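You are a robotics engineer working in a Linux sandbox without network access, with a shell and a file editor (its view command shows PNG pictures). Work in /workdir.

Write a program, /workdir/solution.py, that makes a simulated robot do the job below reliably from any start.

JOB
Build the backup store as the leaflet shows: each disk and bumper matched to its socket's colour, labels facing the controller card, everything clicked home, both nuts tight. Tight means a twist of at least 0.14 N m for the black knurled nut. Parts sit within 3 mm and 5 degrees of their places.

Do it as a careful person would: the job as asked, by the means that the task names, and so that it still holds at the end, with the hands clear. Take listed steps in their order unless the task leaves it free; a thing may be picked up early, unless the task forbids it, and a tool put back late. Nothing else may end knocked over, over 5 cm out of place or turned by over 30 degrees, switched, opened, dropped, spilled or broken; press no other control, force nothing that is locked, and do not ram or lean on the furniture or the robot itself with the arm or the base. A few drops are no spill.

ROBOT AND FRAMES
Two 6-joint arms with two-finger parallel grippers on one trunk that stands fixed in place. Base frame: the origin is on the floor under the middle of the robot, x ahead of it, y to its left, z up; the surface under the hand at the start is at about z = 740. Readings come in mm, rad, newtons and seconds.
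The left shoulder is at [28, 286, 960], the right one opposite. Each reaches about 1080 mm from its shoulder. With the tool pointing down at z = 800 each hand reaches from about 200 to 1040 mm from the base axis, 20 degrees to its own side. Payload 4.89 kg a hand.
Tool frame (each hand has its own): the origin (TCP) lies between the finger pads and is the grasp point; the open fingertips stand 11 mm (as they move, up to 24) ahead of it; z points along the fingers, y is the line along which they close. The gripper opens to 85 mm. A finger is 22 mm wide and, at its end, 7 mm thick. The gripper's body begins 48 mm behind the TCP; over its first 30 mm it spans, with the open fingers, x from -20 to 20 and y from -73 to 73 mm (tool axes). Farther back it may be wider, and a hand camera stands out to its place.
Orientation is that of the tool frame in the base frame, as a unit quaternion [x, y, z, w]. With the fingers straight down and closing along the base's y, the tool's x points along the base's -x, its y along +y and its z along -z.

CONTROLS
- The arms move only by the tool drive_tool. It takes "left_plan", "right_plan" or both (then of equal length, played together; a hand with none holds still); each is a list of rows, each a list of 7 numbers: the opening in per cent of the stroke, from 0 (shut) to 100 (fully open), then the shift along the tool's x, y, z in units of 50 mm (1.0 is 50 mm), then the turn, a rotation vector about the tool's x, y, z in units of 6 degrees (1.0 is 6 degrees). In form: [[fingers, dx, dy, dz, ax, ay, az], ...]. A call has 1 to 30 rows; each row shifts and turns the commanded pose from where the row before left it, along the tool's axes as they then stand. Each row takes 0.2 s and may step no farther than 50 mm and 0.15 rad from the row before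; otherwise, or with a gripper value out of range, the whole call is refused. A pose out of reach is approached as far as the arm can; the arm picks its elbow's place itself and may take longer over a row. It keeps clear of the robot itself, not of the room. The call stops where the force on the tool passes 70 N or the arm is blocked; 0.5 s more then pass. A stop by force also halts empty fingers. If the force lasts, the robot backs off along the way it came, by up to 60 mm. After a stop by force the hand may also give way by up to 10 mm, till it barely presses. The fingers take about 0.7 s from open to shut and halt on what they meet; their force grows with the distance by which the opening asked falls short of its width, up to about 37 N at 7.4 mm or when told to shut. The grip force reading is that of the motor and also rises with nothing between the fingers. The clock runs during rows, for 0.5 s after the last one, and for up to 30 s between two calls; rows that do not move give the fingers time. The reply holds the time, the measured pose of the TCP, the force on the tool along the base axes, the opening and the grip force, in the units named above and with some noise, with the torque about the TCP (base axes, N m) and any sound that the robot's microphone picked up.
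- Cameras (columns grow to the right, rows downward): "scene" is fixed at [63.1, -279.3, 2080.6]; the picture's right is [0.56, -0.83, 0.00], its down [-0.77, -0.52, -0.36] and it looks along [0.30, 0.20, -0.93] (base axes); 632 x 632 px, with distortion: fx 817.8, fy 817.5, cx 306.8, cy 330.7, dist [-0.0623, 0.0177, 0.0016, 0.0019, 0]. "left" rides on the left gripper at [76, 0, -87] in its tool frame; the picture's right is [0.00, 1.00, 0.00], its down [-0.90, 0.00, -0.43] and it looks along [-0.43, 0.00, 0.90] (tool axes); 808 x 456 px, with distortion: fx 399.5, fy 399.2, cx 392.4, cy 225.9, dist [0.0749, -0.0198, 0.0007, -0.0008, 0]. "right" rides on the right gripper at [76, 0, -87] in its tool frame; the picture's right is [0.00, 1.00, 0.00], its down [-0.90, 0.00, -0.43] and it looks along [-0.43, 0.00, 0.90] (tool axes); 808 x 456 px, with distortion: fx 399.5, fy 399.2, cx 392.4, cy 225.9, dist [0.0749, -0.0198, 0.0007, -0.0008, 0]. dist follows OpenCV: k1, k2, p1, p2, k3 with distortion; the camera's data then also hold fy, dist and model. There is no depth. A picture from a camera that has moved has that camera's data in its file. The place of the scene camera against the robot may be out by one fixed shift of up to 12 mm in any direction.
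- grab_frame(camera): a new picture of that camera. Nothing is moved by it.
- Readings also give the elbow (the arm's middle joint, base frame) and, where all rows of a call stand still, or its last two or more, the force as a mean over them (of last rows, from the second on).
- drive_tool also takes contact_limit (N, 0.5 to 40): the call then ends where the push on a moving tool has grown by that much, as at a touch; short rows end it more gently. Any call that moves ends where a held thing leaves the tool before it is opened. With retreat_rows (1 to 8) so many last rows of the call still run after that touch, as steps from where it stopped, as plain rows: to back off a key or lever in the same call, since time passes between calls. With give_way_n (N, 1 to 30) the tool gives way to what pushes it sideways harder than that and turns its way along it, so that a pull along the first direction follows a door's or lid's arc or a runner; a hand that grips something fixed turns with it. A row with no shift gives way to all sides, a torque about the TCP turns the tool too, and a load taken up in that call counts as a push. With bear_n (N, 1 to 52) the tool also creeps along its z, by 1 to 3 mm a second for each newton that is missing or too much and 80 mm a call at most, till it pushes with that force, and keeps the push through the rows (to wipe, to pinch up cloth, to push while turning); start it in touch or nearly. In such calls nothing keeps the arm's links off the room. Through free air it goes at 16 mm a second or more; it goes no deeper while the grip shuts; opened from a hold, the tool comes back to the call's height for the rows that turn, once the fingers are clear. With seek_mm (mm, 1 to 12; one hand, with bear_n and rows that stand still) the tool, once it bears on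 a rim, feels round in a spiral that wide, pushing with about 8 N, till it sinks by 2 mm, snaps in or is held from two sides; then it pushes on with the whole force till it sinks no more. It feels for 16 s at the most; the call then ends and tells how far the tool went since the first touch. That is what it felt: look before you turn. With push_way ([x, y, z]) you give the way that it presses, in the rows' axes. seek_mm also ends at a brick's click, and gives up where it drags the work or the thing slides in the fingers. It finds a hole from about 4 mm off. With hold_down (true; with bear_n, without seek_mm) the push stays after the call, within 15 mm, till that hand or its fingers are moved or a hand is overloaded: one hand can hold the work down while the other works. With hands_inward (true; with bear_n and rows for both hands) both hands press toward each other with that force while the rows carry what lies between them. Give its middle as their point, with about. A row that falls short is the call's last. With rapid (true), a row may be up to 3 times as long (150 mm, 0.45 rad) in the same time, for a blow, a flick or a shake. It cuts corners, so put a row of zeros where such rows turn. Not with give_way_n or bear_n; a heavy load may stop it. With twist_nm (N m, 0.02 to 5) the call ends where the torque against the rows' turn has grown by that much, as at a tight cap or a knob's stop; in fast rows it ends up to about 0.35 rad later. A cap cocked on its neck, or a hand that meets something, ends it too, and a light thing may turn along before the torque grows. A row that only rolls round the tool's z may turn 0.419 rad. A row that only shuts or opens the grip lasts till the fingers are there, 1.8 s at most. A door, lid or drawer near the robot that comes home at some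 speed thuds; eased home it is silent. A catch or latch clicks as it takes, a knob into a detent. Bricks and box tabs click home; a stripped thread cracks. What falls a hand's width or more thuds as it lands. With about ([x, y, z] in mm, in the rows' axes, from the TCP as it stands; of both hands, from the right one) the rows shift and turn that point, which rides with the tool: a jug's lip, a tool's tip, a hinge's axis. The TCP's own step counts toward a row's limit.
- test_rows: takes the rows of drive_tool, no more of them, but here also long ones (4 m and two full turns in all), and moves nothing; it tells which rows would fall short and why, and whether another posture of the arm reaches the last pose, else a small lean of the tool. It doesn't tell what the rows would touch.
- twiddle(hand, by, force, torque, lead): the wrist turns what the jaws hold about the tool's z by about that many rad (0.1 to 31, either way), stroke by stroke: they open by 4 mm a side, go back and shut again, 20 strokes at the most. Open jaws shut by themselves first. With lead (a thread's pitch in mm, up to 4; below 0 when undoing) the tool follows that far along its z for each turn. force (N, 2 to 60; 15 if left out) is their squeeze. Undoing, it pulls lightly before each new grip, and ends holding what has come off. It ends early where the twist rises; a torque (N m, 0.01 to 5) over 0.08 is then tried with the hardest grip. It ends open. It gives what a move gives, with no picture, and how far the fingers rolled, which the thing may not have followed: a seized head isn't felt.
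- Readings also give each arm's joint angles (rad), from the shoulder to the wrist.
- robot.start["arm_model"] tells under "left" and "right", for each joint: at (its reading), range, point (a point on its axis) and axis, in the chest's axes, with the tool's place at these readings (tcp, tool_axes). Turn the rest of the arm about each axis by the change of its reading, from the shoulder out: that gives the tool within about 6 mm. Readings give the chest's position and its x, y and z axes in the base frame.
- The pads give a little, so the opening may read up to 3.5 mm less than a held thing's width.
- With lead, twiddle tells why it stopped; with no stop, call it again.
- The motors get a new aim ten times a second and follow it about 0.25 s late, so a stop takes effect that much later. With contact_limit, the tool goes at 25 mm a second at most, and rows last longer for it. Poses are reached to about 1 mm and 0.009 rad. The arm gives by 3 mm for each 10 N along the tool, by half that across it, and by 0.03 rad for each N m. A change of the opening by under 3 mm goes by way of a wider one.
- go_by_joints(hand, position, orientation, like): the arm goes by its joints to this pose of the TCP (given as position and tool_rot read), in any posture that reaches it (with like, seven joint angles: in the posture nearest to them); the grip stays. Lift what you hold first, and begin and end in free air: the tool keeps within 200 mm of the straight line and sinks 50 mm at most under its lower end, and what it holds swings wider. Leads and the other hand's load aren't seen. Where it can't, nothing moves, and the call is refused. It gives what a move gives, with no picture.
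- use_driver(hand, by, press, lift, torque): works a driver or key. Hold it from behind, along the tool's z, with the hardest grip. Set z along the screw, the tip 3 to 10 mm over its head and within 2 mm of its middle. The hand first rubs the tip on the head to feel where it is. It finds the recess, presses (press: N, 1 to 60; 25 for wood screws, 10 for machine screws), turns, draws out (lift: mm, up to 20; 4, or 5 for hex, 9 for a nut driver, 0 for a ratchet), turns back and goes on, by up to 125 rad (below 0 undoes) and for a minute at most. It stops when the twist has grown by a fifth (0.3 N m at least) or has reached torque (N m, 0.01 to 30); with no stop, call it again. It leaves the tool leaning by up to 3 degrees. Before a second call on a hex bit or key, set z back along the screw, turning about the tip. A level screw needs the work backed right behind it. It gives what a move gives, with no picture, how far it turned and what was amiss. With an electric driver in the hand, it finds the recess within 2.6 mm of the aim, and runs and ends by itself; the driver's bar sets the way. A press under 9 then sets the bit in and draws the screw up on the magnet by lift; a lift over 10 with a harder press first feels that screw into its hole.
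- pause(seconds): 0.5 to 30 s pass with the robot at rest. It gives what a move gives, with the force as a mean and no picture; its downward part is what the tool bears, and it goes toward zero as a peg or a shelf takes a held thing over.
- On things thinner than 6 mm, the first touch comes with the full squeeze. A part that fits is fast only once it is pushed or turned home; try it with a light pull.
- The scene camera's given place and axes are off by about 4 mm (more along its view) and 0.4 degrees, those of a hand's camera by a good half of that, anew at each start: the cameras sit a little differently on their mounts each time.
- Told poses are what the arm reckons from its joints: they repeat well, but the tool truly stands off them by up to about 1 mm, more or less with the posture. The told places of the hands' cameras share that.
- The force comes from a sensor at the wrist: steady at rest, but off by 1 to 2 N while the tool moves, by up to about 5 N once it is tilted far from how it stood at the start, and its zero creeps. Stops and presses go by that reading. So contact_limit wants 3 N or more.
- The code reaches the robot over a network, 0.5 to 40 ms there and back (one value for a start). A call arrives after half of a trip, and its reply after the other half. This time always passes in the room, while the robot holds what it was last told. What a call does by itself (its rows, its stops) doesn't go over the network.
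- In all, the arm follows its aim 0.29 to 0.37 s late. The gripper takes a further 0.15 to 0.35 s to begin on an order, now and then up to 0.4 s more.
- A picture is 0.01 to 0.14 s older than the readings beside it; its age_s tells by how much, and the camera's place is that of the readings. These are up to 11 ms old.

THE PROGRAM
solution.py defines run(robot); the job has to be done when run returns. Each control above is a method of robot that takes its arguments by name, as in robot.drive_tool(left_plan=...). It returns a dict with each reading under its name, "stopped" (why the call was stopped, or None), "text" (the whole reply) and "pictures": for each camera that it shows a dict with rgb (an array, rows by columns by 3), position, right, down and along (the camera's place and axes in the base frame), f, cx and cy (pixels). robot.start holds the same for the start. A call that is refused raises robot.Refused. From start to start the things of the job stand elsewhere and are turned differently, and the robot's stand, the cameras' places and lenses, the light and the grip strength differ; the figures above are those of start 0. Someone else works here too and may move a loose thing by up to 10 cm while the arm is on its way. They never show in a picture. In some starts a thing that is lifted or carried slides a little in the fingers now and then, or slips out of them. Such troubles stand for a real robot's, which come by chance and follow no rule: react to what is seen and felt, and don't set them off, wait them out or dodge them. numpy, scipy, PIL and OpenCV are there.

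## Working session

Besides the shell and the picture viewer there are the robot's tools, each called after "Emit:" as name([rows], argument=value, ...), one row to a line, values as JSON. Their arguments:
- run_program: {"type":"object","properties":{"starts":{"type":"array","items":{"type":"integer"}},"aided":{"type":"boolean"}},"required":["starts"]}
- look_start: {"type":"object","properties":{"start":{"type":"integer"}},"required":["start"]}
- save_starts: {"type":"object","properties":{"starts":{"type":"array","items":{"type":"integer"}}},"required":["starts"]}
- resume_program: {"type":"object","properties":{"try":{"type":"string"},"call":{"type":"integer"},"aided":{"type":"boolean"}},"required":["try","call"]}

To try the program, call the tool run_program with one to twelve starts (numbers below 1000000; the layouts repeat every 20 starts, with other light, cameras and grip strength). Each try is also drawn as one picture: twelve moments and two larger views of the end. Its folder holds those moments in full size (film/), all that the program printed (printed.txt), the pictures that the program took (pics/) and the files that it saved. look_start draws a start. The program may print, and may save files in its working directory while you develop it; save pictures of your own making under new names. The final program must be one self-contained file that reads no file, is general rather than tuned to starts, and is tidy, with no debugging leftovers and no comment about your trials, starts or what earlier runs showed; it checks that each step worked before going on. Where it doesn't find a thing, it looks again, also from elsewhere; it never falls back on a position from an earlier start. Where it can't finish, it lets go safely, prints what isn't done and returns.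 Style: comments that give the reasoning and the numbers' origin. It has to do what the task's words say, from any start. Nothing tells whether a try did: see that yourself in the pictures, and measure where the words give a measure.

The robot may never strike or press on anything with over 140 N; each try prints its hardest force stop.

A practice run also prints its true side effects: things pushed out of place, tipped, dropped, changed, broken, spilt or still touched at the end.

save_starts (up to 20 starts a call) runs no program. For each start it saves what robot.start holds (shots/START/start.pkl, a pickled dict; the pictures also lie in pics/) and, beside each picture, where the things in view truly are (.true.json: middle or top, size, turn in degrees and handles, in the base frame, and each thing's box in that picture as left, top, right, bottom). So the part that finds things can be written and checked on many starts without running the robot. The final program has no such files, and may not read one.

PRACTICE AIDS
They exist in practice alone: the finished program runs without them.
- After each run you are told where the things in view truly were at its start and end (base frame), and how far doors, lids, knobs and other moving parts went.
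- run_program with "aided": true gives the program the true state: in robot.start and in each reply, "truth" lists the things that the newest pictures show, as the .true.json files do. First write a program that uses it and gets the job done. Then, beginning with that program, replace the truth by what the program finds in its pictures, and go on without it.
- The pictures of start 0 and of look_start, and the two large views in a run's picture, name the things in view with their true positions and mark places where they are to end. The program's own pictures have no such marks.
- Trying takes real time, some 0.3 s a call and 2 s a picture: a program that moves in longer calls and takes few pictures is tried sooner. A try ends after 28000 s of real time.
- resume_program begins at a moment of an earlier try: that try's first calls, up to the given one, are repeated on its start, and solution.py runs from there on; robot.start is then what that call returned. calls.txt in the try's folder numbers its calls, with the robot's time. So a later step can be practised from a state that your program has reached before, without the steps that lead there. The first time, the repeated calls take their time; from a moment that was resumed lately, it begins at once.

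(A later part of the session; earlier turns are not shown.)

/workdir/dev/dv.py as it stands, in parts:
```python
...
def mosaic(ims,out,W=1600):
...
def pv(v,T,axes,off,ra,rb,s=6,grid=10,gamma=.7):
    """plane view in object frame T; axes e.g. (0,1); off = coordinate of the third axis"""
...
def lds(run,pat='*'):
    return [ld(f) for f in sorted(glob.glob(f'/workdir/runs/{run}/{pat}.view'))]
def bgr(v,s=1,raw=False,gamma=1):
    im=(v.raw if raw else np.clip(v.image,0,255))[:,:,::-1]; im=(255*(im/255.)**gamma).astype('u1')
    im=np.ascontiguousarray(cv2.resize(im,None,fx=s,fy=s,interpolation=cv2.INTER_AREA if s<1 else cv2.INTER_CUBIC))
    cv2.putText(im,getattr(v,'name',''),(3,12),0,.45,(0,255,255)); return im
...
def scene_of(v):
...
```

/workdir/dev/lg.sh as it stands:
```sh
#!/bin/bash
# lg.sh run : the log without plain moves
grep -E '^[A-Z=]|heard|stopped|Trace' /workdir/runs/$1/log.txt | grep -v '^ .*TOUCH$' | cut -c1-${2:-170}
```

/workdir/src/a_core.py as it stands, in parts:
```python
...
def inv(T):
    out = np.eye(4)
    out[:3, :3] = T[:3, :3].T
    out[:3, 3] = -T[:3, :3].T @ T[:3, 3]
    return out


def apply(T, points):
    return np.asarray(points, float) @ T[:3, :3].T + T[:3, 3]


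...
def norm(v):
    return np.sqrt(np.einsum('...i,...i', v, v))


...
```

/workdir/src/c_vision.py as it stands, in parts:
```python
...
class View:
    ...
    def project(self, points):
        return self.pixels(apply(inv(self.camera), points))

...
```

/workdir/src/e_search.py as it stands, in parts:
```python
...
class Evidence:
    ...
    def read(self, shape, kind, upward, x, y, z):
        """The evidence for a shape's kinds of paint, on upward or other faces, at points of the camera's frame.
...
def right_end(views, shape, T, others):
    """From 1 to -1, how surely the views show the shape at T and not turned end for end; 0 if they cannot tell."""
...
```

```bash
cd /workdir; cat src/j_job.py; cat dev/rec.py
```

```text
# ------------------------------------------------------------------ the job

TIGHT = .2                  # N m: the 0.14 that is asked for, and room for the wrist sensor's error
PITCH = .8                  # mm a turn: the posts' thread is M5
TOUCH = 5.                  # N: clear of the force reading's error of 1 to 2 N, and too little to shift the base
PULL = 12.                  # N: a snapped part comes out at about 8; what holds harder is stuck
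ATTEMPTS = 12               # for each part; setting a fallen one upright takes up to four


class Job:
    def __init__(self, robot):
        self.scene = Scene()
        self.arms = Arms(robot, self.scene)
        self.base_astray = False

    # ---- finding things

    def find_base(self):
        """Look down on the bench from more and more places till the base shows."""
        views = []
        for hand, sights in zip(self.arms.hands * 2, (((540, 110), (620, -60)), ((480, -150), (700, -100)),
                                                      ((400, 0), (760, 200)), ((420, -300), (800, 0)))):
            views += [self.arms.look_at(hand, (x, y, BENCH_Z), 540, 0, 14) for x, y in sights]
            if self.scene.find_base(views):
                return
        raise Trouble('the base is not to be seen')

    def find_base_again(self):
        """The base has been shifted; it will not have been turned end for end."""
        scene, before = self.scene, self.scene.base
        self.find_base()
        if abs(wrap(yaw_of(scene.base) - yaw_of(before))) > 90:
            scene.base = scene.base @ spin(180)
        views = self.circle(scene.base[:3, 3] + (0, 0, 40), 330, (-70, 0, 70))
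        if not (scene.follow_base(views, loose=4) and scene.follow_base(views)):
            scene.base = before
            raise Trouble('the base does not show clearly')
        self.base_astray = False

    def circle(self, place, distance, yaws, lean=25.5):
        """Views of a place from several sides, in the order that turns the nearer hand's wrist least."""
        hand = self.arms.nearest(place)
        yaws = sorted(yaws, key=lambda yaw: hand.wrist(hand.viewpoint(place, distance, yaw, lean)))
        return [self.arms.look_at(hand, place, distance, yaw, lean) for yaw in yaws]

    def sweep(self, hand, turn=0):
        """Views of the base from three sides, then of the hand's own half of the bench."""
        side, middle = hand.side, self.scene.base[:3, 3]
        sights = (((0, 0), 300, -70, 25), ((0, -60), 300, 0, 15), ((0, 0), 300, 70, 25), ((0, 170), 380, 0, 20),
                  ((20, 330), 460, 0, 15), ((-20, 220), 430, -90, 30))
        return [self.arms.look_at(hand, middle + (x, side * y, 5), distance, side * (yaw + turn), lean)
                for (x, y), distance, yaw, lean in sights]

    def survey(self):
        """Find the base, learn from it how each camera really sits on its hand, and find the parts."""
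        self.find_base()
        views = []
        for hand in self.arms.hands:
            some = self.sweep(hand)
            # From afar the base looks the same end for end; its guides tell which way round it lies.
            fits = [calibrate(some[:4], self.scene.base @ spin(turn), MOUNT) for turn in (0, 180)]
            self.scene.base, hand.mount, share = max(fits, key=lambda fit: fit[2])
            if share < .6:
                raise Trouble('the base does not show clearly to the %s camera' % hand.name)
            for view in some:
                view.camera = view.tool @ hand.mount
            views += some
        self.scene.map_bench(views)
        self.scene.find_all(views)
        self.scene.map_ground()

    def examine(self, part, T):
        """Look closely from all four sides at what may be a part. Returns how well it shows and its pose."""
        shape, part.pose = part.shape, T
        x, y, _ = T[:3, np.ptp(shape.bounds, axis=0).argmax()]
        views = self.circle(part.middle, 170 + shape.length / 2, np.degrees(np.arctan2(y, x)) + (0, 90, 180, 270), 38)
        part.pose = None
        self.scene.explain(views, part)
        T = self.scene.right_way(views, part, self.scene.measure(views, part, T, (2, 2, 2, 3, 3, 3))[1])
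        T = self.scene.either_way(views, part, T, .15)
        shows, T = judged(views, shape, T, (1, 1, 1, 1, 1, 1), self.scene.bodies(part))
        return shows, settled(shape, T)

    def search_for(self, part, turn):
        """Look for a part around where it last was, then all over the bench; turn varies the viewpoints."""
        scene, seen = self.scene, []
        for near in [True] * (part.last is not None) + [False]:
            centre = np.r_[(part.last if near else scene.base)[:2, 3], BENCH_Z]
            views = (self.circle(centre, 400, turn + np.array([-135, -45, 45, 135]), 30) if near
                     else [view for hand in self.arms.hands for view in self.sweep(hand, turn)])
            for T in scene.sightings(part, views, centre, 250 if near else 620)[:3]:
                seen.append(self.examine(part, T))
                if seen[-1][0] > SHOWS:
                    part.pose = seen[-1][1]
                    return
        if best(seen)[0] < DOUBTFUL:
            raise Trouble('it is not to be seen')
        part.pose = best(seen)[1]

    def inspect(self, plan):
        """Measure a part from close by: across the way that it will be held, then along it."""
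        part, hand = plan.part, plan.hand
        top = np.r_[part.middle[:2], apply(part.pose, part.shape.corners)[:, 2].max() - 10]
        along = heading(plan.pick @ plan.hold.tool)
        across = min((along - 90, along + 90), key=lambda yaw: abs(hand.wrist(hand.viewpoint(top, 200, yaw))))
        views = [self.arms.look_at(hand, top, distance, yaw) for distance, yaw in ((215, across), (190, along))]
        # What stands in a rack may lean a little.
        level = np.abs(part.pose[2, :3]).max() > .9999 and not (part.stand == RACK_FLOOR and tilt_of(part.pose) < 10)
        self.scene.explain(views, part)
        sigma = (2, 2, .3, .3, .3, 2) if level else (2, 2, .5, 1, 1, 2)
        shows, T = best([self.scene.measure(views, part, part.pose, sigma),
                         judged(views, part.shape, part.pose, sigma, self.scene.bodies(part))])
        if shows < DOUBTFUL:
            part.lose()
            raise Trouble('it is no longer where it was')
        part.pose = self.scene.either_way(views, part, settled(part.shape, T) if level else T, .15)

    # ---- handling

    def take(self, plan):
        """Close the fingers on the part."""
        part, hand, tool = plan.part, plan.hand, plan.pick @ plan.hold.tool
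        self.arms.use(hand)
        hand.aim = plan.hold.opening(plan.margin)
        self.arms.travel(hand, tool @ shift(z=-APPROACH))
        part.lose()
        if not (hand.move(tool, contact_limit=TOUCH) and hand.settle(tool, contact_limit=TOUCH)):
            part.blocked += plan.hold,
            raise Trouble('the fingers met something on their way to it')
        # It may have been moved since the last look, and closing on a corner would knock it over.
        views = self.scene.explain([hand.look()], part, shadowed=True)
        if judged(views, part.shape, plan.pick, (.7, .7, .5, .3, .3, .5), self.scene.bodies(part))[0] < ABSENT:
            raise Trouble('it is not between the fingers')
        hand.grip(plan.hold.width - 12)                 # the squeeze is full from 7.4 mm short of the width
        part.blocked = () if plan.holding else part.blocked + (plan.hold,)
        if not plan.holding:
            raise Trouble('the fingers did not close on it')
        if part.slot is None and part.stand == RACK_FLOOR and abs(plan.pick[2, 3] - BENCH_Z - RACK_FLOOR) < 3:
            part.slot = plan.pick

    def lift(self, plan, height):
        """Draw the held part straight up."""
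        free = plan.hand.move(shift(z=height) @ plan.hand.goal, contact_limit=PULL)
        plan.check()
        if not free:
            raise Trouble('it is stuck')

    def let_go(self, plan):
        hand = plan.hand
        hand.grip(max(plan.hold.opening(3.5), hand.opening))
        hand.move(hand.goal @ shift(z=-APPROACH), contact_limit=PULL)

    def watch_hold(self, plan, view):
        """Correct where the part is taken to lie in the fingers.

        One picture cannot tell a shift along the line of sight, so only what can really happen is tried: it stays
        put, slides down, or swings about the pinch. More tries always match a little better, so they need a lead."""
        shape, others = plan.part.shape, self.scene.bodies(plan.part)
        down = unit(-view.tool[2, :3] * (1, 0, 1))

        def moved(slide, swing):
            return view.tool @ nudged(plan.gripped, np.r_[slide * down, 0, swing, 0], plan.hold.pinch)

        def tried(guess, lead, give=.5):
            shows, T = judged([view], shape, guess, (.6, .3, .6, .3, give, .3), others, view.tool)
            return shows - lead, inv(view.tool) @ T, lead

        tries = [tried(moved(slide, 0), .1 * (slide > 0)) for slide in np.arange(0, 28, 2.5)]
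        if plan.may_swing:
            poses = np.array([moved(slide, swing) for slide in range(-10, 21, 2) for swing in range(-60, 61, 3)])
            tries += [tried(T, .15, 1.5) for T in poses[np.argsort(-agreement([view], shape, poses, 500))[:10]]]
        _, plan.held, lead = best(tries)
        if lead:
            plan.gripped = plan.held

    def over(self, plan, height):
        """The tool's pose that has the part this high over where it is to go."""
        return shift(z=height) @ self.scene.base @ plan.put @ inv(plan.held)

    def gap(self, plan):
        return plan.hand.tool[2, 3] - self.over(plan, 0)[2, 3]

    def line_up(self, plan):
        """Bring the part just over its guides, with it and the base measured in the same pictures."""
        part, hand = plan.part, plan.hand
        self.arms.travel(hand, self.over(plan, plan.rim + 30), plan)
        for height in (plan.rim + 30, plan.rim + 4):
            if hand.move(self.over(plan, height), contact_limit=TOUCH):
                hand.settle(self.over(plan, height), contact_limit=TOUCH)
            plan.check()
            views = self.scene.explain([hand.look()], part, shadowed=True)
            self.watch_hold(plan, views[0])
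            if plan.seats and norm(turn_of(plan.held @ plan.hold.tool)) > (4 if part.thread else 15):
                raise Trouble('it has swung in the fingers')
            if plan.seats and len(part.turns) == 1 and right_end(views, part.shape, hand.tool @ plan.held, []) < -.2:
                plan.turn_round()
                raise Trouble('it is held the wrong way round')
            if plan.seats and not self.scene.follow_base(views, [(part.shape, hand.tool @ plan.held)]):
                self.base_astray = True
                raise Trouble('the base is no longer where it was')
        hand.settle(self.over(plan, plan.rim + 3), contact_limit=TOUCH)

    def lower(self, plan, rest, seek):
        """Lower the part till it bears, which should be at the height rest; if higher, feel round for its guides.

        True if it bears at about that height."""
        hand = plan.hand
        if hand.move(shift(z=rest - 6 - self.gap(plan)) @ hand.goal, contact_limit=TOUCH) and not hand.clicked:
            return False
        if plan.holding and not hand.clicked and self.gap(plan) > rest + 2.2:
            hand.drive([hand.goal] * 3, bear_n=12, seek_mm=seek, push_way=(-hand.goal[2, :3]).tolist())
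            hand.goal = hand.tool.copy()
        return abs(self.gap(plan) - rest) < (3.5 if plan.part.clicks else 2.4)

    def push(self, plan, seek, lodged):
        """Set the part in its seat and press it home. True when it is; one that fell in may have clicked then."""
        part, hand = plan.part, plan.hand
        idle, hand.clicked = hand.force[2], False
        if not self.lower(plan, part.thread, seek):
            return False
        # The arm gives 3 mm for each 10 N; from 29 N on the part would slide in the fingers.
        for _ in range(5):
            if hand.clicked or part.thread or not plan.holding or hand.force[2] - idle > (18 if part.clicks else 12):
                break
            hand.drive([shift(z=-2) @ hand.goal] * 2)
        hand.drive([raised(hand.goal, hand.position[2] - 1)] * 2)
        return hand.clicked or plan.holding and (not part.clicks or lodged and self.gap(plan) < 1.2)

    def tighten(self, plan):
        """Run a nut down its thread. True if the twist rises after most of that way: a cocked nut jams at once.

        Else it is screwed off again and held for a new start. The hand's height tells less than its turns do,
        as the fingers take a new grip at each stroke."""
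        hand = plan.hand
        run_down = hand.twiddle(PITCH, torque=TIGHT) * PITCH > .7 * plan.part.thread
        if 'rose to the torque' in hand.stopped and (run_down or abs(self.gap(plan)) < 2):
            return True
        hand.twiddle(-PITCH)
        hand.grip(plan.hold.width - 12)
        return False

    def confirm(self, plan):
        """Look at a part that has been let go in its seat, and at the base, which may have crept under the push."""
        part, hand, scene = plan.part, plan.hand, self.scene
        part.pose = scene.base @ plan.put
        views = [self.arms.look_at(hand, part.middle, 200 + part.shape.middle[2], heading(hand.goal))]
        scene.follow_base(views)
        scene.explain(views, part)
        if judged(views, part.shape, scene.base @ plan.put, (.5,) * 6, scene.bodies(part))[0] < ABSENT:
            part.lose()
            raise Trouble('it does not show in its seat')

    def seat(self, plan):
        """Take the held part to its seat and make it fast. One that has fallen into it is only pushed."""
        part = plan.part
        lodged = self.scene.in_seat(part, plan.pick)
        if lodged:
            plan.put = part.seat @ spin(yaw_of(inv(self.scene.base) @ plan.pick))
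        else:
            self.lift(plan, 25)
        for seek in (2, 3, 4):
            if not lodged:
                self.line_up(plan)
            if (lodged and part.thread or self.push(plan, seek, lodged)) and (not part.thread or self.tighten(plan)):
                return
            plan.check()
            lodged, plan.may_swing = False, True
            self.lift(plan, max(plan.rim + 15 - self.gap(plan), 15))
        raise Trouble('it does not go home')

    def set_down(self, plan):
        """Put the held part down where its plan says."""
        self.lift(plan, 25)
        self.line_up(plan)
        self.lower(plan, 0, 3)
        plan.check()
        plan.part.pose = self.scene.base @ plan.put

    def drag(self, part):
        """Press the shut fingertips on a part that gives no hold, and draw it into the open: they grip better than the bench."""
        try:
            hand, tool, way = self.arms.way_out(part)
        finally:
            part.lose()
        self.arms.use(hand)
        hand.aim = 0.
        self.arms.travel(hand, shift(z=35) @ tool)
        if not hand.move(shift(z=-8) @ tool, contact_limit=TOUCH):
            hand.move(shift(*way) @ hand.goal, speed=8., bear_n=8, push_way=(-hand.goal[2, :3]).tolist())
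            hand.goal, part.last, part.blocked = hand.tool.copy(), shift(*way) @ part.last, ()
        hand.move(shift(z=40) @ hand.goal)

    def abandon(self, plan):
        """After a failure: put the part aside if it is still held, else note where it was lost."""
        hand = plan.hand
        if plan.holding:
            try:
                self.arms.aside(plan)
                self.set_down(plan)
            except Trouble:
                if plan.holding:
                    hand.move(raised(hand.goal, BENCH_Z), contact_limit=TOUCH)
        plan.part.last = hand.tool @ plan.held

    def attempt(self, part, number):
        """One try at a part: it is seated, or put down so that the next try can seat it."""
        if self.base_astray:
            self.find_base_again()
        if part.pose is None:
            self.search_for(part, 35 * (number % 3 - 1))
        plan = self.arms.choose(part)
        if plan:
            self.inspect(plan)
            plan = self.arms.choose(part, plan.hand)
        if not plan:
            self.drag(part)
            return
        try:
            self.take(plan)
            self.seat(plan) if plan.seats else self.set_down(plan)
        except Trouble:
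            self.abandon(plan)
            raise
        finally:
            self.let_go(plan)
        if plan.seats and not part.thread:              # a nut's twist has proved more than a look could
            self.confirm(plan)
        part.seated = plan.seats

    def build(self):
        """Seat the parts in order; each rests on those before it, so the first that fails ends the job."""
        self.survey()
        for part in self.scene.parts:
            for number in range(ATTEMPTS):
                try:
                    self.attempt(part, number)
                except Trouble as trouble:
                    print('%s: %s' % (part.name, trouble))
                if part.seated:
                    break
            else:
                return


def run(robot):
    job = Job(robot)
    for step in (job.build, *[functools.partial(job.arms.park, hand) for hand in job.arms.hands]):
        try:
            step()
        except Trouble as trouble:
            print('Stopped: %s' % trouble)
    left = [part.name for part in job.scene.parts if not part.seated]
    print('Not done: ' + ', '.join(left) if left else 'The store is built.')


# ---- development only: log and save what the hands see
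import pickle as _pk, time as _time, traceback as _tb, builtins as _bi
np.set_printoptions(precision=2, suppress=True, linewidth=200)
_N, TAG, _LOG, TRUTH, _JOB, _QUIET = [0], [''], open('log.txt', 'w'), [[]], [None], [0]
def log(*a):
    _bi.print(*a, file=_LOG); _LOG.flush()
def print(*a):
    log('PRINT', *a); _bi.print(*a)
def P(T):
    return 'None' if T is None else '(%s / %s)' % (','.join('%.1f' % q for q in T[:3, 3]), ','.join('%.1f' % q for q in turn_of(T)))
class Spy:
    def __init__(self, robot): self.r = robot; self.start = robot.start; self.Refused = robot.Refused; self.n = 0
    def __getattr__(self, name):
        def call(**k):
            self.n += 1; reply = getattr(self.r, name)(**k)
            if name == 'grab_frame': TRUTH[0] = reply.get('truth', [])
            return reply
        return call
def true_of(part, near):
    c = [t for t in TRUTH[0] if part.name.split()[0] in t['name'] and part.name.split()[-1] in t['name'] and 'rack' not in t['name'] and 'block' not in t['name']]
    return min(c, key=lambda t: norm(np.array(t['centre']) - near)) if c else None
def true_err(part, T):
    m = apply(T, part.shape.middle); t = true_of(part, m)
    return 'true %s dyaw %.0f tilt %s' % ((np.array(t['centre']) - m).round(1), (t['yaw'] - yaw_of(T) + 90) % 180 - 90, t['tilt']) if t else 'true -'
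def wrapm(cls, name):
    """logging wrapper; an error in the logging itself is noted and the wrapped call's outcome stands"""
    def deco(f):
        old = getattr(cls, name)
        def new(*a, **k):
            out = []
            def inner(*a2, **k2):
                try: out.append((True, old(*a2, **k2)))
                except Exception as e: out.append((False, e)); raise
                return out[-1][1]
            try: return f(inner, *a, **k)
            except Exception as e:
                if not out or out[-1][1] is not e: log('LOGERR', name, repr(e))
                if not out: return old(*a, **k)
                if out[-1][0]: return out[-1][1]
                raise out[-1][1]
        setattr(cls, name, new)
    return deco
def state():
    sc = _JOB[0].scene
    return dict(base=sc.base, outline=sc.outline, parts=[(p.name, p.pose, p.seated, p.last) for p in sc.parts], slots=[p.slot for p in sc.parts], bare=None if sc.bare is None else sc.bare.astype('f4'),
                stands=[([DISK_RACK, FAN_RACK, BLOCK].index(s), T) for s, T in sc.stands], leaflet=[(s.bounds, T) for s, T in sc.leaflet],
                mounts=[h.mount for h in _JOB[0].arms.hands], goals=[h.goal for h in _JOB[0].arms.hands], aims=[h.aim for h in _JOB[0].arms.hands])
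_PLAN = [None]
@wrapm(Hand, 'look')
def _(old, self):
    v = old(self); _N[0] += 1; v.name = '%03d_%s_%s' % (_N[0], self.name[0], TAG[0].replace(' ', '-'))
    pl = _PLAN[0]
    _pk.dump(dict(rgb=v.rgb, told=v.told, tool=v.tool, camera=v.camera, hand=v.hand, opening=v.opening, focal=v.focal, centre=v.centre, dist=v.dist, truth=TRUTH[0], state=state(),
                  plan=pl and dict(part=_JOB[0].scene.parts.index(pl.part), held=pl.held, nominal=inv(pl.hold.tool), gripped=pl.gripped, pinch=pl.hold.pinch, width=pl.hold.width, may_swing=pl.may_swing, pick=pl.pick, put=pl.put)), open(v.name + '.view', 'wb'))
    log('  look', v.name, 'call', self.robot.n)
    return v
@wrapm(Hand, 'note')
def _(old, self, reply):
    old(self, reply)
    extra = [l for l in reply['text'].split('\n') if not l.startswith(('left', 'right', 'chest', 'time', 'hardest', 'stops so'))]
    e = inv(getattr(self, 'goal', self.tool)) @ self.tool
    f = lambda v, n=1: ','.join('%.*f' % (n, q) for q in v)
    log(' %.0f %s %s h%.0f e%s/%s F%s M%s w%.1f q%.0f %s' % (reply['time'], self.name[0], f(self.tool[:3, 3]), heading(self.tool), f(self.tool[:3, :3] @ e[:3, 3]), f(turn_of(e)), f(self.force, 0), f(reply[self.name + '_moment'], 2), self.opening, reply[self.name + '_finger_force'], ' | '.join(extra).replace("the force on the tool changed by as much as was asked; the commanded pose now lies on the row's line, as far along as the tool got", 'TOUCH').replace('; the commanded pose is now the measured one', '')))
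_judged, _J = judged, []
def judged(*a, **k):
    r = _judged(*a, **k); _J.append(r); return r
def tagged(name):
    @wrapm(Job, name)
    def _(old, self, x=None, *a, **k):
        part = getattr(x, 'part', x); before = TAG[0]
        if isinstance(x, Plan): _PLAN[0] = x
        TAG[0] = (part.name + '_' if isinstance(part, Part) else '') + name.replace('_', ''); _J.clear(); t0 = _time.process_time()
        if name == 'attempt': n = self.arms.hands[0].robot.n; log('==', part.name, 'call', n, 'cpu %.0f' % _time.process_time()); _pk.dump(state(), open('state_%04d.pk' % n, 'wb'))
        try: r = old(self, *([] if x is None else [x]), *a, **k); return r
        finally:
            TAG[0] = before
            if name == 'survey': log('SURVEY cpu %.0f' % (_time.process_time() - t0), 'missing', [p.name for p in self.scene.parts if p.pose is None], 'base', P(self.scene.base), [P(inv(MOUNT) @ h.mount) for h in self.arms.hands])
            if name == 'inspect': log('INSPECT', part.name, ['%.2f' % j[0] for j in _J], 'moved', P(inv(x.pick) @ part.pose) if part.pose is not None else '', true_err(part, part.pose if part.pose is not None else x.pick))
            if name == 'take': log('TAKE', part.name, x.hand.name, 'seats' if x.seats else 'RELAY', 'w%.0f cost %.1f lean %.0f m%d' % (x.hold.width, x.hold.cost, lean_of(x.pick @ x.hold.tool), x.margin), ['%.2f' % j[0] for j in _J], 'opening %.1f' % x.hand.opening)
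            if name == 'search_for': log('SEARCH cpu %.0f' % (_time.process_time() - t0), part.name, P(part.pose), true_err(part, part.pose) if part.pose is not None else true_of(part, np.zeros(3)))
            if name == 'examine' and _J: log('EXAMINE %.2f' % _J[-1][0], P(_J[-1][1]), 'tilt %.0f' % tilt_of(_J[-1][1]), true_err(part, _J[-1][1]))
            if name == 'confirm': S = self.scene.base @ x.put; log('CONFIRM', part.name, ['%.2f %s' % (j[0], P(inv(S) @ j[1])) for j in _J], true_err(part, S), part.seated)
for _n in ('survey', 'search_for', 'examine', 'inspect', 'take', 'line_up', 'confirm', 'set_down', 'drag', 'attempt'): tagged(_n)
@wrapm(Job, 'watch_hold')
def _(old, self, plan, view):
    _J.clear(); g = plan.gripped; old(self, plan, view)
    log('HOLD', plan.part.name, 'same' if g is plan.gripped else 'MOVED', P(plan.held @ plan.hold.tool), '%.2f slid %.2f swung %.2f' % (_J[0][0], max(j[0] for j in _J[2:12]), max([j[0] for j in _J[12:]] or [0])), true_err(plan.part, view.tool @ plan.held))
_F = []
@wrapm(Fit, '__init__')
def _(old, self, *a, **k):
    old(self, *a, **k); _F[:] = [self]
@wrapm(Scene, 'follow_base')
def _(old, self, *a, **k):
    B = self.base; r = old(self, *a, **k); log('BASE %.2f' % _F[0].share, P(inv(B) @ self.base)); return r
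@wrapm(Scene, 'sightings')
def _(old, self, part, *a):
    _J.clear(); t0 = _time.process_time(); r = old(self, part, *a)
    log('SIGHT cpu %.0f' % (_time.process_time() - t0), ['%.2f' % j[0] for j in _J], [true_err(part, T) for T in r[:2]], true_of(part, np.zeros(3))); return r
@wrapm(Arms, 'choose')
def _(old, self, *a):
    t0 = _time.process_time()
    try: return old(self, *a)
    finally:
        if _time.process_time() - t0 > 8: log('CHOOSE cpu %.0f' % (_time.process_time() - t0))
@wrapm(Arms, 'way_out')
def _(old, self, part):
    r = old(self, part); log('DRAG', part.name, r[0].name, P(r[1]), r[2].round()); return r
@wrapm(Hand, 'drive')
def _(old, self, poses, **k):
    if 'seek_mm' in k: log('SEEK at gap %.1f' % _JOB[0].gap(_PLAN[0]))
    return old(self, poses, **k)
@wrapm(Job, 'push')
def _(old, self, plan, *a):
    r = old(self, plan, *a); log('PUSH', plan.part.name, r, 'gap %.1f' % self.gap(plan), 'click' * plan.hand.clicked); return r
@wrapm(Job, 'tighten')
def _(old, self, plan):
    r = old(self, plan); log('TIGHTEN', r, 'gap %.1f' % self.gap(plan)); return r
@wrapm(Job, '__init__')
def _(old, self, robot):
    _JOB[0] = self; old(self, Spy(robot))
_run = run
def run(robot):
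    try: _run(robot)
    except Exception:
        log('Trace', _tb.format_exc()); _bi.print('CRASH', _tb.format_exc().split('\n')[-2])
    import resource; log('END cpu %.0f mem %d' % (_time.process_time(), resource.getrusage(0).ru_maxrss / 1024))
```

```bash
cd /workdir; for s in 29 31 33; do echo "--- $s"; dev/lg.sh 014_start$s 190 | grep -i -E "fan" | head -24; done; cat dev/dv.py; cat dev/a6.py
```

```text
--- 29
== fan call 165 cpu 79
INSPECT fan ['1.17', '1.16'] moved (-0.8,-0.3,0.5 / -0.1,0.5,0.1) true [-0.2 -0.4 -0.3] dyaw 0 tilt 0
TAKE fan left seats w70 cost 0.0 lean 1 m7 ['0.98'] opening 70.0
HOLD fan same (-0.1,-0.0,-0.1 / -0.1,-0.4,0.2) 1.12 slid 0.62 swung 0.00 true [ 0.3  0.1 -0.6] dyaw 0 tilt 0
HOLD fan same (-0.1,-0.0,-0.2 / -0.0,-0.3,0.1) 0.46 slid 0.38 swung 0.00 true [-0.3 -0.3 -0.3] dyaw 0 tilt 1
HOLD fan same (-0.0,0.0,-0.1 / 0.0,-0.4,0.1) 0.64 slid 0.54 swung 0.00 true [ 0.4 -0.2 -0.8] dyaw 0 tilt 1
PRINT fan: it is held the wrong way round
== fan call 199 cpu 83
INSPECT fan ['0.26', '0.58'] moved  true [ 0.8 -0.4 -0.3] dyaw 0 tilt 0
PRINT fan: it is no longer where it was
== fan call 205 cpu 84
SIGHT cpu 8 ['1.67', '1.66', '1.68', '0.85', '0.71', '0.68', '1.67', '-0.38'] ['true [ 0.4 -0.2  0.4] dyaw 0 tilt 0', 'true [18.5 -2.5 -3.1] dyaw 6 tilt 0'] {'name': 'case fan', 'centre': [5
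SEARCH cpu 10 fan (568.7,-52.5,815.8 / -134.1,120.0,-0.0) true [ 0.3 -0.5 -0. ] dyaw 1 tilt 0
INSPECT fan ['1.44', '1.46'] moved (0.4,0.2,-0.7 / -0.0,0.0,-0.3) true [ 0.5 -0.1 -0.7] dyaw 0 tilt 0
TAKE fan right RELAY w70 cost 1.1 lean 30 m7 ['0.83'] opening 70.0
HOLD fan same (0.5,0.0,0.4 / 0.1,0.7,0.1) 1.18 slid 0.40 swung 0.87 true [ 0.4 -0.  -0.2] dyaw -19 tilt 90
HOLD fan same (0.5,0.0,0.3 / 0.1,0.7,0.1) 1.23 slid 0.55 swung 0.93 true [ 0.4 -0.8 -0. ] dyaw -11 tilt 90
== fan call 263 cpu 99
INSPECT fan ['1.50', '1.51'] moved (0.0,1.2,0.4 / 0.3,0.0,0.0) true [ 0.7 -0.1 -0.7] dyaw -59 tilt 90
TAKE fan right seats w70 cost 1.4 lean 60 m7 ['1.15'] opening 70.0
HOLD fan same (0.3,-0.1,0.4 / -0.0,-4.0,-0.0) 1.37 slid 0.39 swung 1.39 true [-0.3  0.7 -0.9] dyaw -0 tilt 175
HOLD fan same (0.3,-0.0,0.4 / 0.0,-4.1,0.1) 1.37 slid 0.31 swung 1.38 true [ 0.5  0.3 -0.3] dyaw 0 tilt 179
PUSH fan True gap 0.7 
CONFIRM fan ['1.50 (0.6,0.3,0.4 / 0.0,-0.7,0.2)'] true [ 0.2 -0.1  0.8] dyaw -0 tilt 180 False
--- 31
== fan call 287 cpu 101
INSPECT fan ['1.16', '1.21'] moved (-1.3,-0.0,-0.2 / -0.1,1.2,-0.4) true [ 0.2 -0.6  0.4] dyaw -0 tilt 0
TAKE fan left seats w70 cost 0.0 lean 1 m7 ['0.92'] opening 70.0
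HOLD fan same (0.5,0.0,-1.0 / 0.1,-0.8,-0.0) 0.99 slid 0.60 swung 0.00 true [-0.3  0.7 -0.7] dyaw -0 tilt 1
HOLD fan same (0.5,0.0,-1.1 / 0.1,-0.8,-0.0) 1.20 slid 0.79 swung 0.00 true [ 0.   0.7 -0.9] dyaw -0 tilt 1
HOLD fan same (0.5,0.1,-1.1 / 0.1,-0.7,0.0) 1.20 slid 0.83 swung 0.00 true [ 0.3 -0.3 -0.8] dyaw -0 tilt 1
PRINT fan: it is held the wrong way round
== fan call 325 cpu 104
INSPECT fan ['0.48', '0.82'] moved (0.0,-0.4,0.7 / -0.2,0.9,0.1) true [-0.2 -0.2 -0.2] dyaw 1 tilt 0
TAKE fan left seats w70 cost 0.0 lean 0 m7 ['1.08'] opening 70.0
HOLD fan same (-0.3,-0.0,0.7 / 0.2,-0.4,0.1) 0.57 slid 0.63 swung 0.00 true [ 0.1  0.  -0.6] dyaw -0 tilt 1
HOLD fan same (-0.3,-0.0,0.5 / 0.1,-0.2,0.1) 0.92 slid 0.60 swung 0.00 true [-0.1  0.3 -1. ] dyaw -0 tilt 1
HOLD fan same (-0.3,-0.0,0.5 / 0.2,-0.2,0.1) 0.93 slid 0.82 swung 0.00 true [ 0.5  0.6 -0.8] dyaw -0 tilt 1
PRINT fan: it is held the wrong way round
== fan call 365 cpu 108
INSPECT fan ['1.08', '1.16'] moved (-0.1,0.5,0.9 / 0.2,-1.1,0.0) true [-0.3 -0.2 -0.5] dyaw -0 tilt 0
TAKE fan left seats w70 cost 0.0 lean 0 m7 ['0.92'] opening 70.0
HOLD fan same (-0.1,0.0,0.6 / 0.1,-0.3,-0.3) 0.96 slid 0.62 swung 0.00 true [-0.1  0.1 -0.3] dyaw -0 tilt 0
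HOLD fan same (-0.1,0.0,0.5 / 0.1,-0.2,-0.3) 1.25 slid 0.84 swung 0.00 true [ 0.1 -0.1 -0.9] dyaw -0 tilt 1
HOLD fan same (-0.1,0.1,0.5 / 0.2,-0.1,-0.2) 1.22 slid 0.87 swung 0.00 true [ 0.1  0.6 -1.1] dyaw -0 tilt 1
PRINT fan: it is held the wrong way round
== fan call 403 cpu 112
INSPECT fan ['0.30', '0.59'] moved  true [0.2 0.3 0.4] dyaw 1 tilt 0
PRINT fan: it is no longer where it was
--- 33
== fan call 197 cpu 88
INSPECT fan ['0.94', '1.15'] moved (-0.5,0.1,0.5 / 0.1,0.1,0.3) true [-0.6  0.2 -0.3] dyaw -0 tilt 0
TAKE fan right seats w70 cost 0.0 lean 0 m7 ['0.95'] opening 70.0
HOLD fan same (0.1,0.1,1.1 / -0.0,-0.1,0.2) 1.16 slid 0.75 swung 0.00 true [-0.   0.3 -0. ] dyaw 0 tilt 0
HOLD fan same (0.2,0.1,1.0 / -0.0,-0.2,0.2) 0.56 slid 0.66 swung 0.00 true [-0.2  1.2 -0.4] dyaw -0 tilt 0
HOLD fan same (0.1,0.1,1.0 / -0.0,-0.2,0.2) 0.62 slid 0.65 swung 0.00 true [-0.4  0.3 -0.3] dyaw -0 tilt 0
PRINT fan: it is held the wrong way round
== fan call 235 cpu 92
INSPECT fan ['1.16', '1.15'] moved (0.2,-0.2,0.2 / -0.4,0.3,179.9) true [-0.6  0.2 -0.5] dyaw -0 tilt 0
TAKE fan right seats w70 cost 0.0 lean 0 m7 ['1.11'] opening 70.0
HOLD fan same (0.1,0.2,1.1 / -0.0,-0.4,-0.1) 1.14 slid 0.70 swung 0.00 true [0.  1.  0.3] dyaw -0 tilt 0
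HOLD fan same (0.2,0.2,1.1 / -0.1,-0.4,-0.2) 0.58 slid 0.66 swung 0.00 true [-0.3  0.7  0.3] dyaw 0 tilt 1
HOLD fan same (0.1,0.2,1.1 / -0.1,-0.4,-0.2) 0.61 slid 0.65 swung 0.00 true [-0.6  0.1  0.5] dyaw -0 tilt 0
PRINT fan: it is held the wrong way round
== fan call 274 cpu 95
INSPECT fan ['1.14', '1.13'] moved (0.5,0.3,0.3 / 0.3,-0.1,-180.0) true [-1.   0.5 -0.6] dyaw 1 tilt 0
TAKE fan right seats w70 cost 0.0 lean 0 m7 ['1.06'] opening 70.0
HOLD fan same (0.3,0.2,0.5 / -0.1,0.1,0.1) 1.12 slid 0.71 swung 0.00 true [-0.9  0.6 -0.3] dyaw -0 tilt 0
HOLD fan same (0.3,0.2,0.5 / -0.2,0.1,0.1) 0.56 slid 0.66 swung 0.00 true [-0.9  0.5 -0.4] dyaw 1 tilt 0
HOLD fan MOVED (0.3,0.2,22.8 / -0.1,0.0,-0.0) 0.58 slid 0.71 swung 0.00 true [-1.   1.2 22. ] dyaw -0 tilt 0
PRINT fan: it is held the wrong way round
== fan call 313 cpu 99
INSPECT fan ['1.14', '1.14'] moved (0.3,0.2,-0.2 / 0.4,-0.1,180.0) true [-0.8  0.6 -0.1] dyaw -0 tilt 0
TAKE fan right seats w70 cost 0.0 lean 0 m7 ['1.06'] opening 70.0
import sys,os,pickle,glob,json
import numpy as np, cv2
np.set_printoptions(precision=2,suppress=True,linewidth=170)
for f in sorted(glob.glob('/workdir/src/[a-z]_*.py')): exec(compile(open(f).read(),f,'exec'))
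View.image=property(lambda v:v.rgb*v.gain); View.raw=property(lambda v:v.rgb)
def loadview(f):
    d=pickle.load(open(f,'rb')); p=d['pic']; s=d['state']
    h=min(('left','right'),key=lambda h:abs(norm(np.array(s[h+'_position'])-p['position'])-115))
    T=np.eye(4); T[:3,:3]=Rotation.from_quat(s[h+'_tool_rot']).as_matrix(); T[:3,3]=s[h+'_position']
    v=View(p,h,T,s[h+'_grip_width']); v.name=os.path.basename(f)[:-4]; v.state=s
    return v
def draw(o,s=3,crop=True,T=None):
    v=o.view; im=cv2.resize((255*(np.clip(v.image,0,255)/255.)**.75).astype('u1')[:,:,::-1],None,fx=s,fy=s,interpolation=cv2.INTER_CUBIC)
    at=o.at if T is None else v.project(apply(T,o.points))
    for a,f,w,n in zip(at,o.found,o.weight,o.across):
        r=abs((a-f)@n)
        c=(0,255,0) if w>0 and r<.5 else (0,255,255) if w>0 and r<1 else (0,0,255) if w>0 else (255,0,255)
        cv2.circle(im,tuple(int(round(16*q)) for q in (a+.5)*s-.5),20,c,-1,cv2.LINE_AA,4)
    if crop and len(at):
        lo=np.maximum(at.min(0)-15,0)*s; hi=(at.max(0)+15)*s
        im=im[int(lo[1]):int(hi[1]),int(lo[0]):int(hi[0])]
    im=np.ascontiguousarray(im)
    cv2.putText(im,getattr(v,'name',''),(3,12),0,.45,(0,255,255))
    return im
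def mosaic(ims,out,W=1600):
    rows=[];cur=[];w=0
    for i in ims:
        if i.shape[1]>W: i=cv2.resize(i,None,fx=W/i.shape[1],fy=W/i.shape[1],interpolation=cv2.INTER_AREA)[:,:W]
        if w+i.shape[1]>W: rows.append(cur);cur=[];w=0
        cur.append(i);w+=i.shape[1]
    rows.append(cur); o=[]
    for r in rows:
        h=max(i.shape[0] for i in r); m=np.zeros((h,W,3),'u1'); x=0
        for i in r: m[:i.shape[0],x:x+i.shape[1]]=i; x+=i.shape[1]
        o.append(m)
    cv2.imwrite(out,np.vstack(o))
def pv(v,T,axes,off,ra,rb,s=6,grid=10,gamma=.7):
    """plane view in object frame T; axes e.g. (0,1); off = coordinate of the third axis"""
    a=np.arange(ra[0],ra[1],1/s); b=np.arange(rb[1],rb[0],-1/s); aa,bb=np.meshgrid(a,b)
    P=np.full(aa.shape+(3,),float(off)); P[...,axes[0]]=aa; P[...,axes[1]]=bb
    uv=v.project(apply(T,P)).astype('f4')
    im=cv2.remap(np.clip(v.image,0,255).astype('u1')[:,:,::-1].copy(),uv,None,cv2.INTER_CUBIC)
    im=(255*(im/255.)**gamma).astype('u1'); ov=im.copy()
    for t in range(int(np.ceil(ra[0]/grid))*grid,int(ra[1])+1,grid):
        c=int(round((t-ra[0])*s)); cv2.line(ov,(c,0),(c,im.shape[0]),(0,0,255),1)
        for i in (im,ov): cv2.putText(i,str(t),(c+1,10),0,.35,(0,255,255))
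    for t in range(int(np.ceil(rb[0]/grid))*grid,int(rb[1])+1,grid):
        c=int(round((rb[1]-t)*s)); cv2.line(ov,(0,c),(im.shape[1],c),(0,0,255),1)
        for i in (im,ov): cv2.putText(i,str(t),(1,c-1),0,.35,(0,255,255))
    return cv2.addWeighted(im,.7,ov,.3,0)
def dimfit(views,make,P,T0s,sigT,sigP=2.,cams=None,reaches=(4,2,1.5,1.5),others=(),perview=(.3,.3,.3,.03,.03,.03),fixed=(),bias=True,quiet=False):
    """fit named dimensions P (dict) + object poses T0s (list; all of the same shape) + per-view camera noise (+ per-hand camera fix when cams is a dict)"""
    names=list(P); p0=np.array([P[n] for n in names],float)
    nP=len(names); nT=len(T0s); hands=sorted(cams) if cams is not None else []
    sig=np.r_[[0 if n in fixed else sigP for n in names],np.tile(sigT,nT),np.tile([3,3,3,.5,.5,.5],len(hands)),.5 if bias else 0,np.tile(perview,len(views))]
    x=np.zeros(len(sig)); iT=nP; iH=iT+6*nT; iB=iH+6*len(hands); iV=iB+1
    cam0=[v.camera if cams is None else v.told for v in views]
    def cam(x,k):
        c=cam0[k]
        if cams is not None:
            j=iH+6*hands.index(views[k].hand); c=c@pose(x[j:j+3],x[j+3:j+6])
        j=iV+6*k; return c@pose(x[j:j+3],x[j+3:j+6])
    Tof=lambda x,i:nudged(T0s[i],x[iT+6*i:iT+6*i+6],T0s[i][:3,3])
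    mk=lambda x:make(dict(zip(names,p0+x[:nP])))
    for reach in reaches:
        S=mk(x); dB=[]
        for k in range(nP):
            y=x.copy(); y[k]+=.01; dB.append((mk(y).blocks-S.blocks)/.01)
        dB=np.array(dB).reshape(nP,len(S.blocks),2,3); items=[]
        for k,v in enumerate(views):
            v.camera=cam(x,k)
            for i in range(nT):
                o=Outline(v,S,Tof(x,i),list(others)+[(S,Tof(x,j)) for j in range(nT) if j!=i],reach).match(reach)
                if not len(o.points): continue
                t=(o.points[:,None]-S.blocks[None,:,0])/np.maximum(S.blocks[:,1]-S.blocks[:,0],1e-6)
                ins=np.all((t>-1e-6)&(t<1+1e-6),2); on=((abs(t)<1e-6)|(abs(t-1)<1e-6)).sum(2)*1.
                rr=np.hypot(t[...,0]-.5,t[...,1]-.5); on[:,len(S.boxes):]=np.where(abs(rr-.5)<1e-6,3,0)[:,len(S.boxes):]
                b=(ins*on).argmax(1); t=t[np.arange(len(b)),b]
                D=dB[:,b,0]*(1-t)+dB[:,b,1]*t
                items.append((k,i,o,D,np.sign(o.change.sum(1))))
        xl=x.copy()
        def res(x,it):
            k,i,o,D,sg=it; pts=o.points+np.tensordot(x[:nP]-xl[:nP],D,1)
            return np.sum((o.view.pixels(apply(inv(cam(x,k))@Tof(x,i),pts))-o.found)*o.across,1)+sg*x[iB]
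        for cut in (max(2.5,reach),max(1.5,reach/2),max(1,reach/3)):
            H=np.zeros((len(x),len(x))); g=np.zeros(len(x)); allr=[]
            for it in items:
                k,i,o=it[:3]; idx=list(range(nP))+list(range(iT+6*i,iT+6*i+6))+[iB]+list(range(iV+6*k,iV+6*k+6))
                if cams is not None: j=iH+6*hands.index(views[k].hand); idx+=list(range(j,j+6))
                idx=[j for j in idx if sig[j]>0]
                r=res(x,it); J=[]
                for j in idx:
                    y=x.copy(); y[j]+=1e-3; J.append((res(y,it)-r)/1e-3)
                J=np.array(J).T; w=o.weight*np.maximum(1-(r/cut)**2,0)**2/.5**2
                H[np.ix_(idx,idx)]+=J.T@(w[:,None]*J); g[idx]+=J.T@(w*r); allr.append(r[o.weight>0])
            fr=np.flatnonzero(sig>0); Hf=H[np.ix_(fr,fr)]+np.diag(sig[fr]**-2.)
            x[fr]-=np.linalg.solve(Hf,g[fr]+x[fr]/sig[fr]**2)
    sd=np.zeros(len(x)); sd[fr]=np.sqrt(np.diag(np.linalg.inv(Hf))); r=np.concatenate(allr)
    if not quiet:
        print('rms %.2f inl %.2f n %d bias %.2f'%(r[abs(r)<1].std(),np.mean(abs(r)<1),len(r),x[iB]))
        print('  '.join('%s=%.2f(%.2f)'%(n,p0[k]+x[k],sd[k]) for k,n in enumerate(names)))
        for i in range(nT): print('pose',Tof(x,i)[:3,3],turn_of(Tof(x,i)))
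    for j,h in enumerate(hands): cams[h]=pose(x[iH+6*j:iH+6*j+3],x[iH+6*j+3:iH+6*j+6]); print(h,x[iH+6*j:iH+6*j+6])
    for k,v in enumerate(views): v.camera=cam(x,k)
    return mk(x),[Tof(x,i) for i in range(nT)],x[iV:].reshape(-1,6)
MOUNT_=np.eye(4); MOUNT_[:3,:3]=np.array([[0,1,0],[-.90259,0,-.43051],[-.43051,0,.90259]]).T; MOUNT_[:3,3]=[76,0,-87]
def toolmode(v):
    v.tool[:3,:3]=v.told[:3,:3]@MOUNT_[:3,:3].T; v.told=v.tool@MOUNT_; v.camera=v.told; return v
def shotview(i,h):
    s=pickle.load(open(f'/workdir/shots/{i}/start.pkl','rb'))
    T=np.eye(4); T[:3,:3]=Rotation.from_quat(s[h+'_tool_rot']).as_matrix(); T[:3,3]=s[h+'_position']
    v=View(s['pictures'][h],h,T,s[h+'_grip_width']); v.name=f'{i}{h}'; return toolmode(v)
FIX0={'left':pose([-.3,1.9,-1.9],[-.14,0,-.2]),'right':pose([-.1,-1.,1.3],[-.3,-.1,.2])}
def lv(n,run='runs/003_start0/'):
    v=loadview(run+n+'.pkl'); v.camera=v.told@FIX0[v.hand]; return v
def ld(f):
    d=pickle.load(open(f,'rb')); t=d['told']
    v=View(dict(rgb=d['rgb'],position=t[:3,3],right=t[:3,0],down=t[:3,1],along=t[:3,2],f=d['focal'][0],fy=d['focal'][1],cx=d['centre'][0],cy=d['centre'][1],dist=d['dist']),d['hand'],d['tool'],d['opening'])
    v.camera=d['camera']; v.name=os.path.basename(f)[:-5]; v.extra=d; return v
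def lds(run,pat='*'):
    return [ld(f) for f in sorted(glob.glob(f'/workdir/runs/{run}/{pat}.view'))]
def bgr(v,s=1,raw=False,gamma=1):
    im=(v.raw if raw else np.clip(v.image,0,255))[:,:,::-1]; im=(255*(im/255.)**gamma).astype('u1')
    im=np.ascontiguousarray(cv2.resize(im,None,fx=s,fy=s,interpolation=cv2.INTER_AREA if s<1 else cv2.INTER_CUBIC))
    cv2.putText(im,getattr(v,'name',''),(3,12),0,.45,(0,255,255)); return im
def wire(v,S,T,s=2,pad=25,gamma=.6,box=None,others=()):
    """all visible edge points of a shape drawn small over an enlarged picture"""
    eye=v.camera[:3,3]; pts,_=S.edges(apply(inv(T),eye)); w=apply(T,pts); at=v.project(w)
    d=cast([(S,T)]+list(others)+gripper_bodies(v),eye,unit(w-eye))[0]; at=at[(d>norm(w-eye)-1)&v.inside(at)]
    im=bgr(v,s,gamma=gamma)
    for a in at: cv2.circle(im,tuple(int(round(16*q)) for q in (a+.5)*s-.5),14,(0,255,255),-1,cv2.LINE_AA,4)
    lo,hi=(np.maximum(at.min(0)-pad,0),at.max(0)+pad) if box is None else np.reshape(box,(2,2))
    im=np.ascontiguousarray(im[int(lo[1]*s):int(hi[1]*s),int(lo[0]*s):int(hi[0]*s)]); cv2.putText(im,v.name,(3,12),0,.45,(0,0,255)); return im
def shape_of(name):
    n=name.split('_')[2]
    if 'disk' in n: return disk_shape(n.split('-')[0])
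    if 'bumper' in n: return bumper_shape(n.split('-')[0])
    return globals()[n.upper()]
_PARTS=parts_in_order()
def scene_of(v):
    st=v.extra['state']; sc=Scene.__new__(Scene); sc.parts=[dataclasses.replace(p) for p in _PARTS]; sc.base=st['base']; sc.outline=st['outline']
    for p,(n,T,seated,last) in zip(sc.parts,st['parts']): p.pose,p.seated,p.last=T,seated,last
    sc.stands=[([DISK_RACK,FAN_RACK,BLOCK][k],T) for k,T in st['stands']]
    sc.leaflet=[(Shape(blunt=[('unknown',*b.T.ravel())]),T) for b,T in st['leaflet']]
    sc.bare=st.get('bare'); sc.ground=None; sc.backdrop=[]
    for p,T in zip(sc.parts,st.get('slots',[])): p.slot=T
    return sc
exec(open('/workdir/dev/dv.py').read())
for run in sorted(os.listdir('runs')):
    if run[:3] not in ('011','013'): continue
    o={}
    for f in sorted(glob.glob(f'runs/{run}/*_lineup.view')+glob.glob(f'runs/{run}/*_confirm.view')):
        if not any(k in f for k in ('fan','card','disk')): continue
        v=ld(f); sc=scene_of(v); pl=v.extra['plan']; p=sc.parts[pl['part']]
        T=v.tool@pl['held'] if 'lineup' in f else sc.base@pl['put']
        o.setdefault(p.name[:3],[]).append('%.2f'%right_end([v],p.shape,T,sc.bodies(p)))
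    print(run[4:],' '.join(k+':'+','.join(x[:3]) for k,x in o.items()))
```

```bash
cd /workdir; export OMP_NUM_THREADS=1; cat > dev/b1.py <<'E'
exec(open('/workdir/dev/dv.py').read())
ims=[]
for run,n in (('014_start33',5),('014_start31',5),('014_start29',5)):
    vs=[v for v in lds(run,'*fan_*') if 'inspect' in v.name or 'lineup' in v.name][:n]
    for v in vs:
        sc=scene_of(v); pl=v.extra['plan']; p=sc.parts[pl['part']]
        T=v.tool@pl['held'] if 'lineup' in v.name else pl['pick']
        at=v.project(apply(T,p.shape.corners)); lo=np.maximum(at.min(0)-10,0).astype(int); hi=(at.max(0)+10).astype(int)
        im=bgr(v,1,gamma=.7)[lo[1]:hi[1],lo[0]:hi[0]]
        im=cv2.resize(im,None,fx=220/im.shape[0],fy=220/im.shape[0]) if im.shape[1]/im.shape[0]<1.45 else cv2.resize(im,None,fx=318/im.shape[1],fy=318/im.shape[1])
        r=right_end([v],p.shape,T,[])
        eye=apply(inv(T),v.camera[:3,3])
        cv2.putText(im,'%s %.2f x%+.0f'%(v.name[:3],r,eye[0]),(3,14),0,.5,(0,255,255)); 
        pad=np.zeros((222,320,3),'u1'); pad[:im.shape[0],:im.shape[1]]=im[:222,:320]; ims.append(pad)
mosaic(ims,'v/a.png')
E
python3 dev/b1.py
```

```text
(no output)
```

View /workdir/v/a.png

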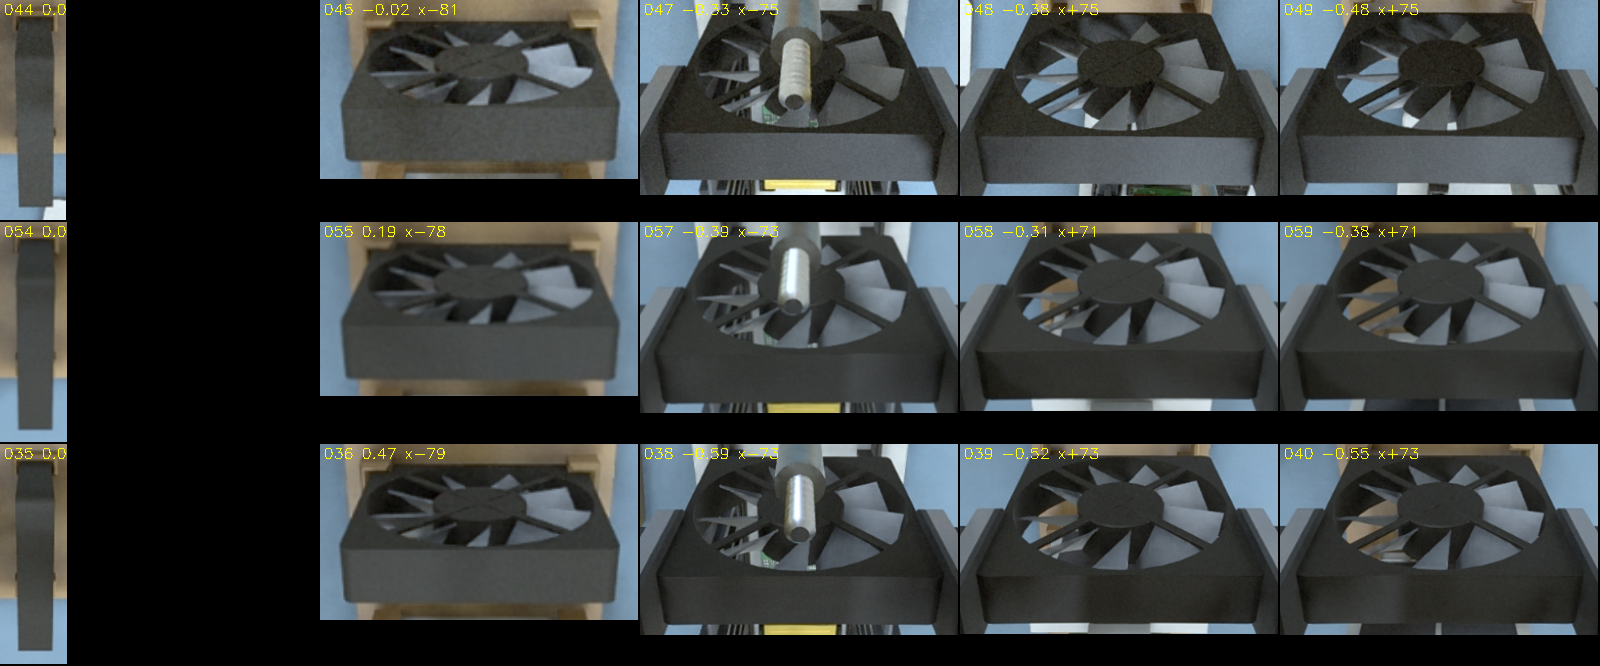

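```bash
cd /workdir; export OMP_NUM_THREADS=1; cat > dev/b2.py <<'E'
exec(open('/workdir/dev/dv.py').read())
ims=[]
for run in ('014_start29','014_start31','014_start27','014_start30','014_start34'):
    vs=lds(run,'*fan_*'); k=0
    for v in vs:
        t=[t for t in v.extra['truth'] if t['name']=='case fan']
        if not t: continue
        t=t[0]
        sc=scene_of(v); pl=v.extra['plan']; p=sc.parts[3]
        T=v.tool@pl['held'] if 'lineup' in v.name else pl['pick'] if ('inspect' in v.name or 'take' in v.name) else sc.base@pl['put'] if 'confirm' in v.name else p.pose
        if T is None: continue
        eye=apply(inv(T),v.camera[:3,3])-(0,0,35)
        c=abs(eye[0])/norm(eye)
        im=pv(v,T,(1,2),7.7*np.sign(eye[0]),(-38,38),(-3,73),s=4,grid=100,gamma=.7)
        if c>.45 and im[140:165,140:165].mean()>85 and k<3:
            cv2.putText(im,'%s %s t%d'%(run[-2:],v.name[:3]+v.name[9:],t['tilt']),(3,24),0,.5,(0,255,255)); ims.append(im); k+=1
mosaic(ims[:10],'v/a.png')
E
python3 dev/b2.py; ls v pics | head -40
```

```text
pics:

v:
a.png
b.png
c.png
fail_25_0_0.pk
fail_25_0_1.pk
fail_25_1_0.pk
fail_25_1_1.pk
fail_25_6_1.pk
fail_28_0_0.pk
fail_28_1_1.pk
fail_28_7_0.pk
fail_28_7_1.pk
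fail_28_9_0.pk
left.png
o0.txt
o2.txt
right.png
sc0.png
sc12.png
sc16.png
sc4.png
sc8.png
```

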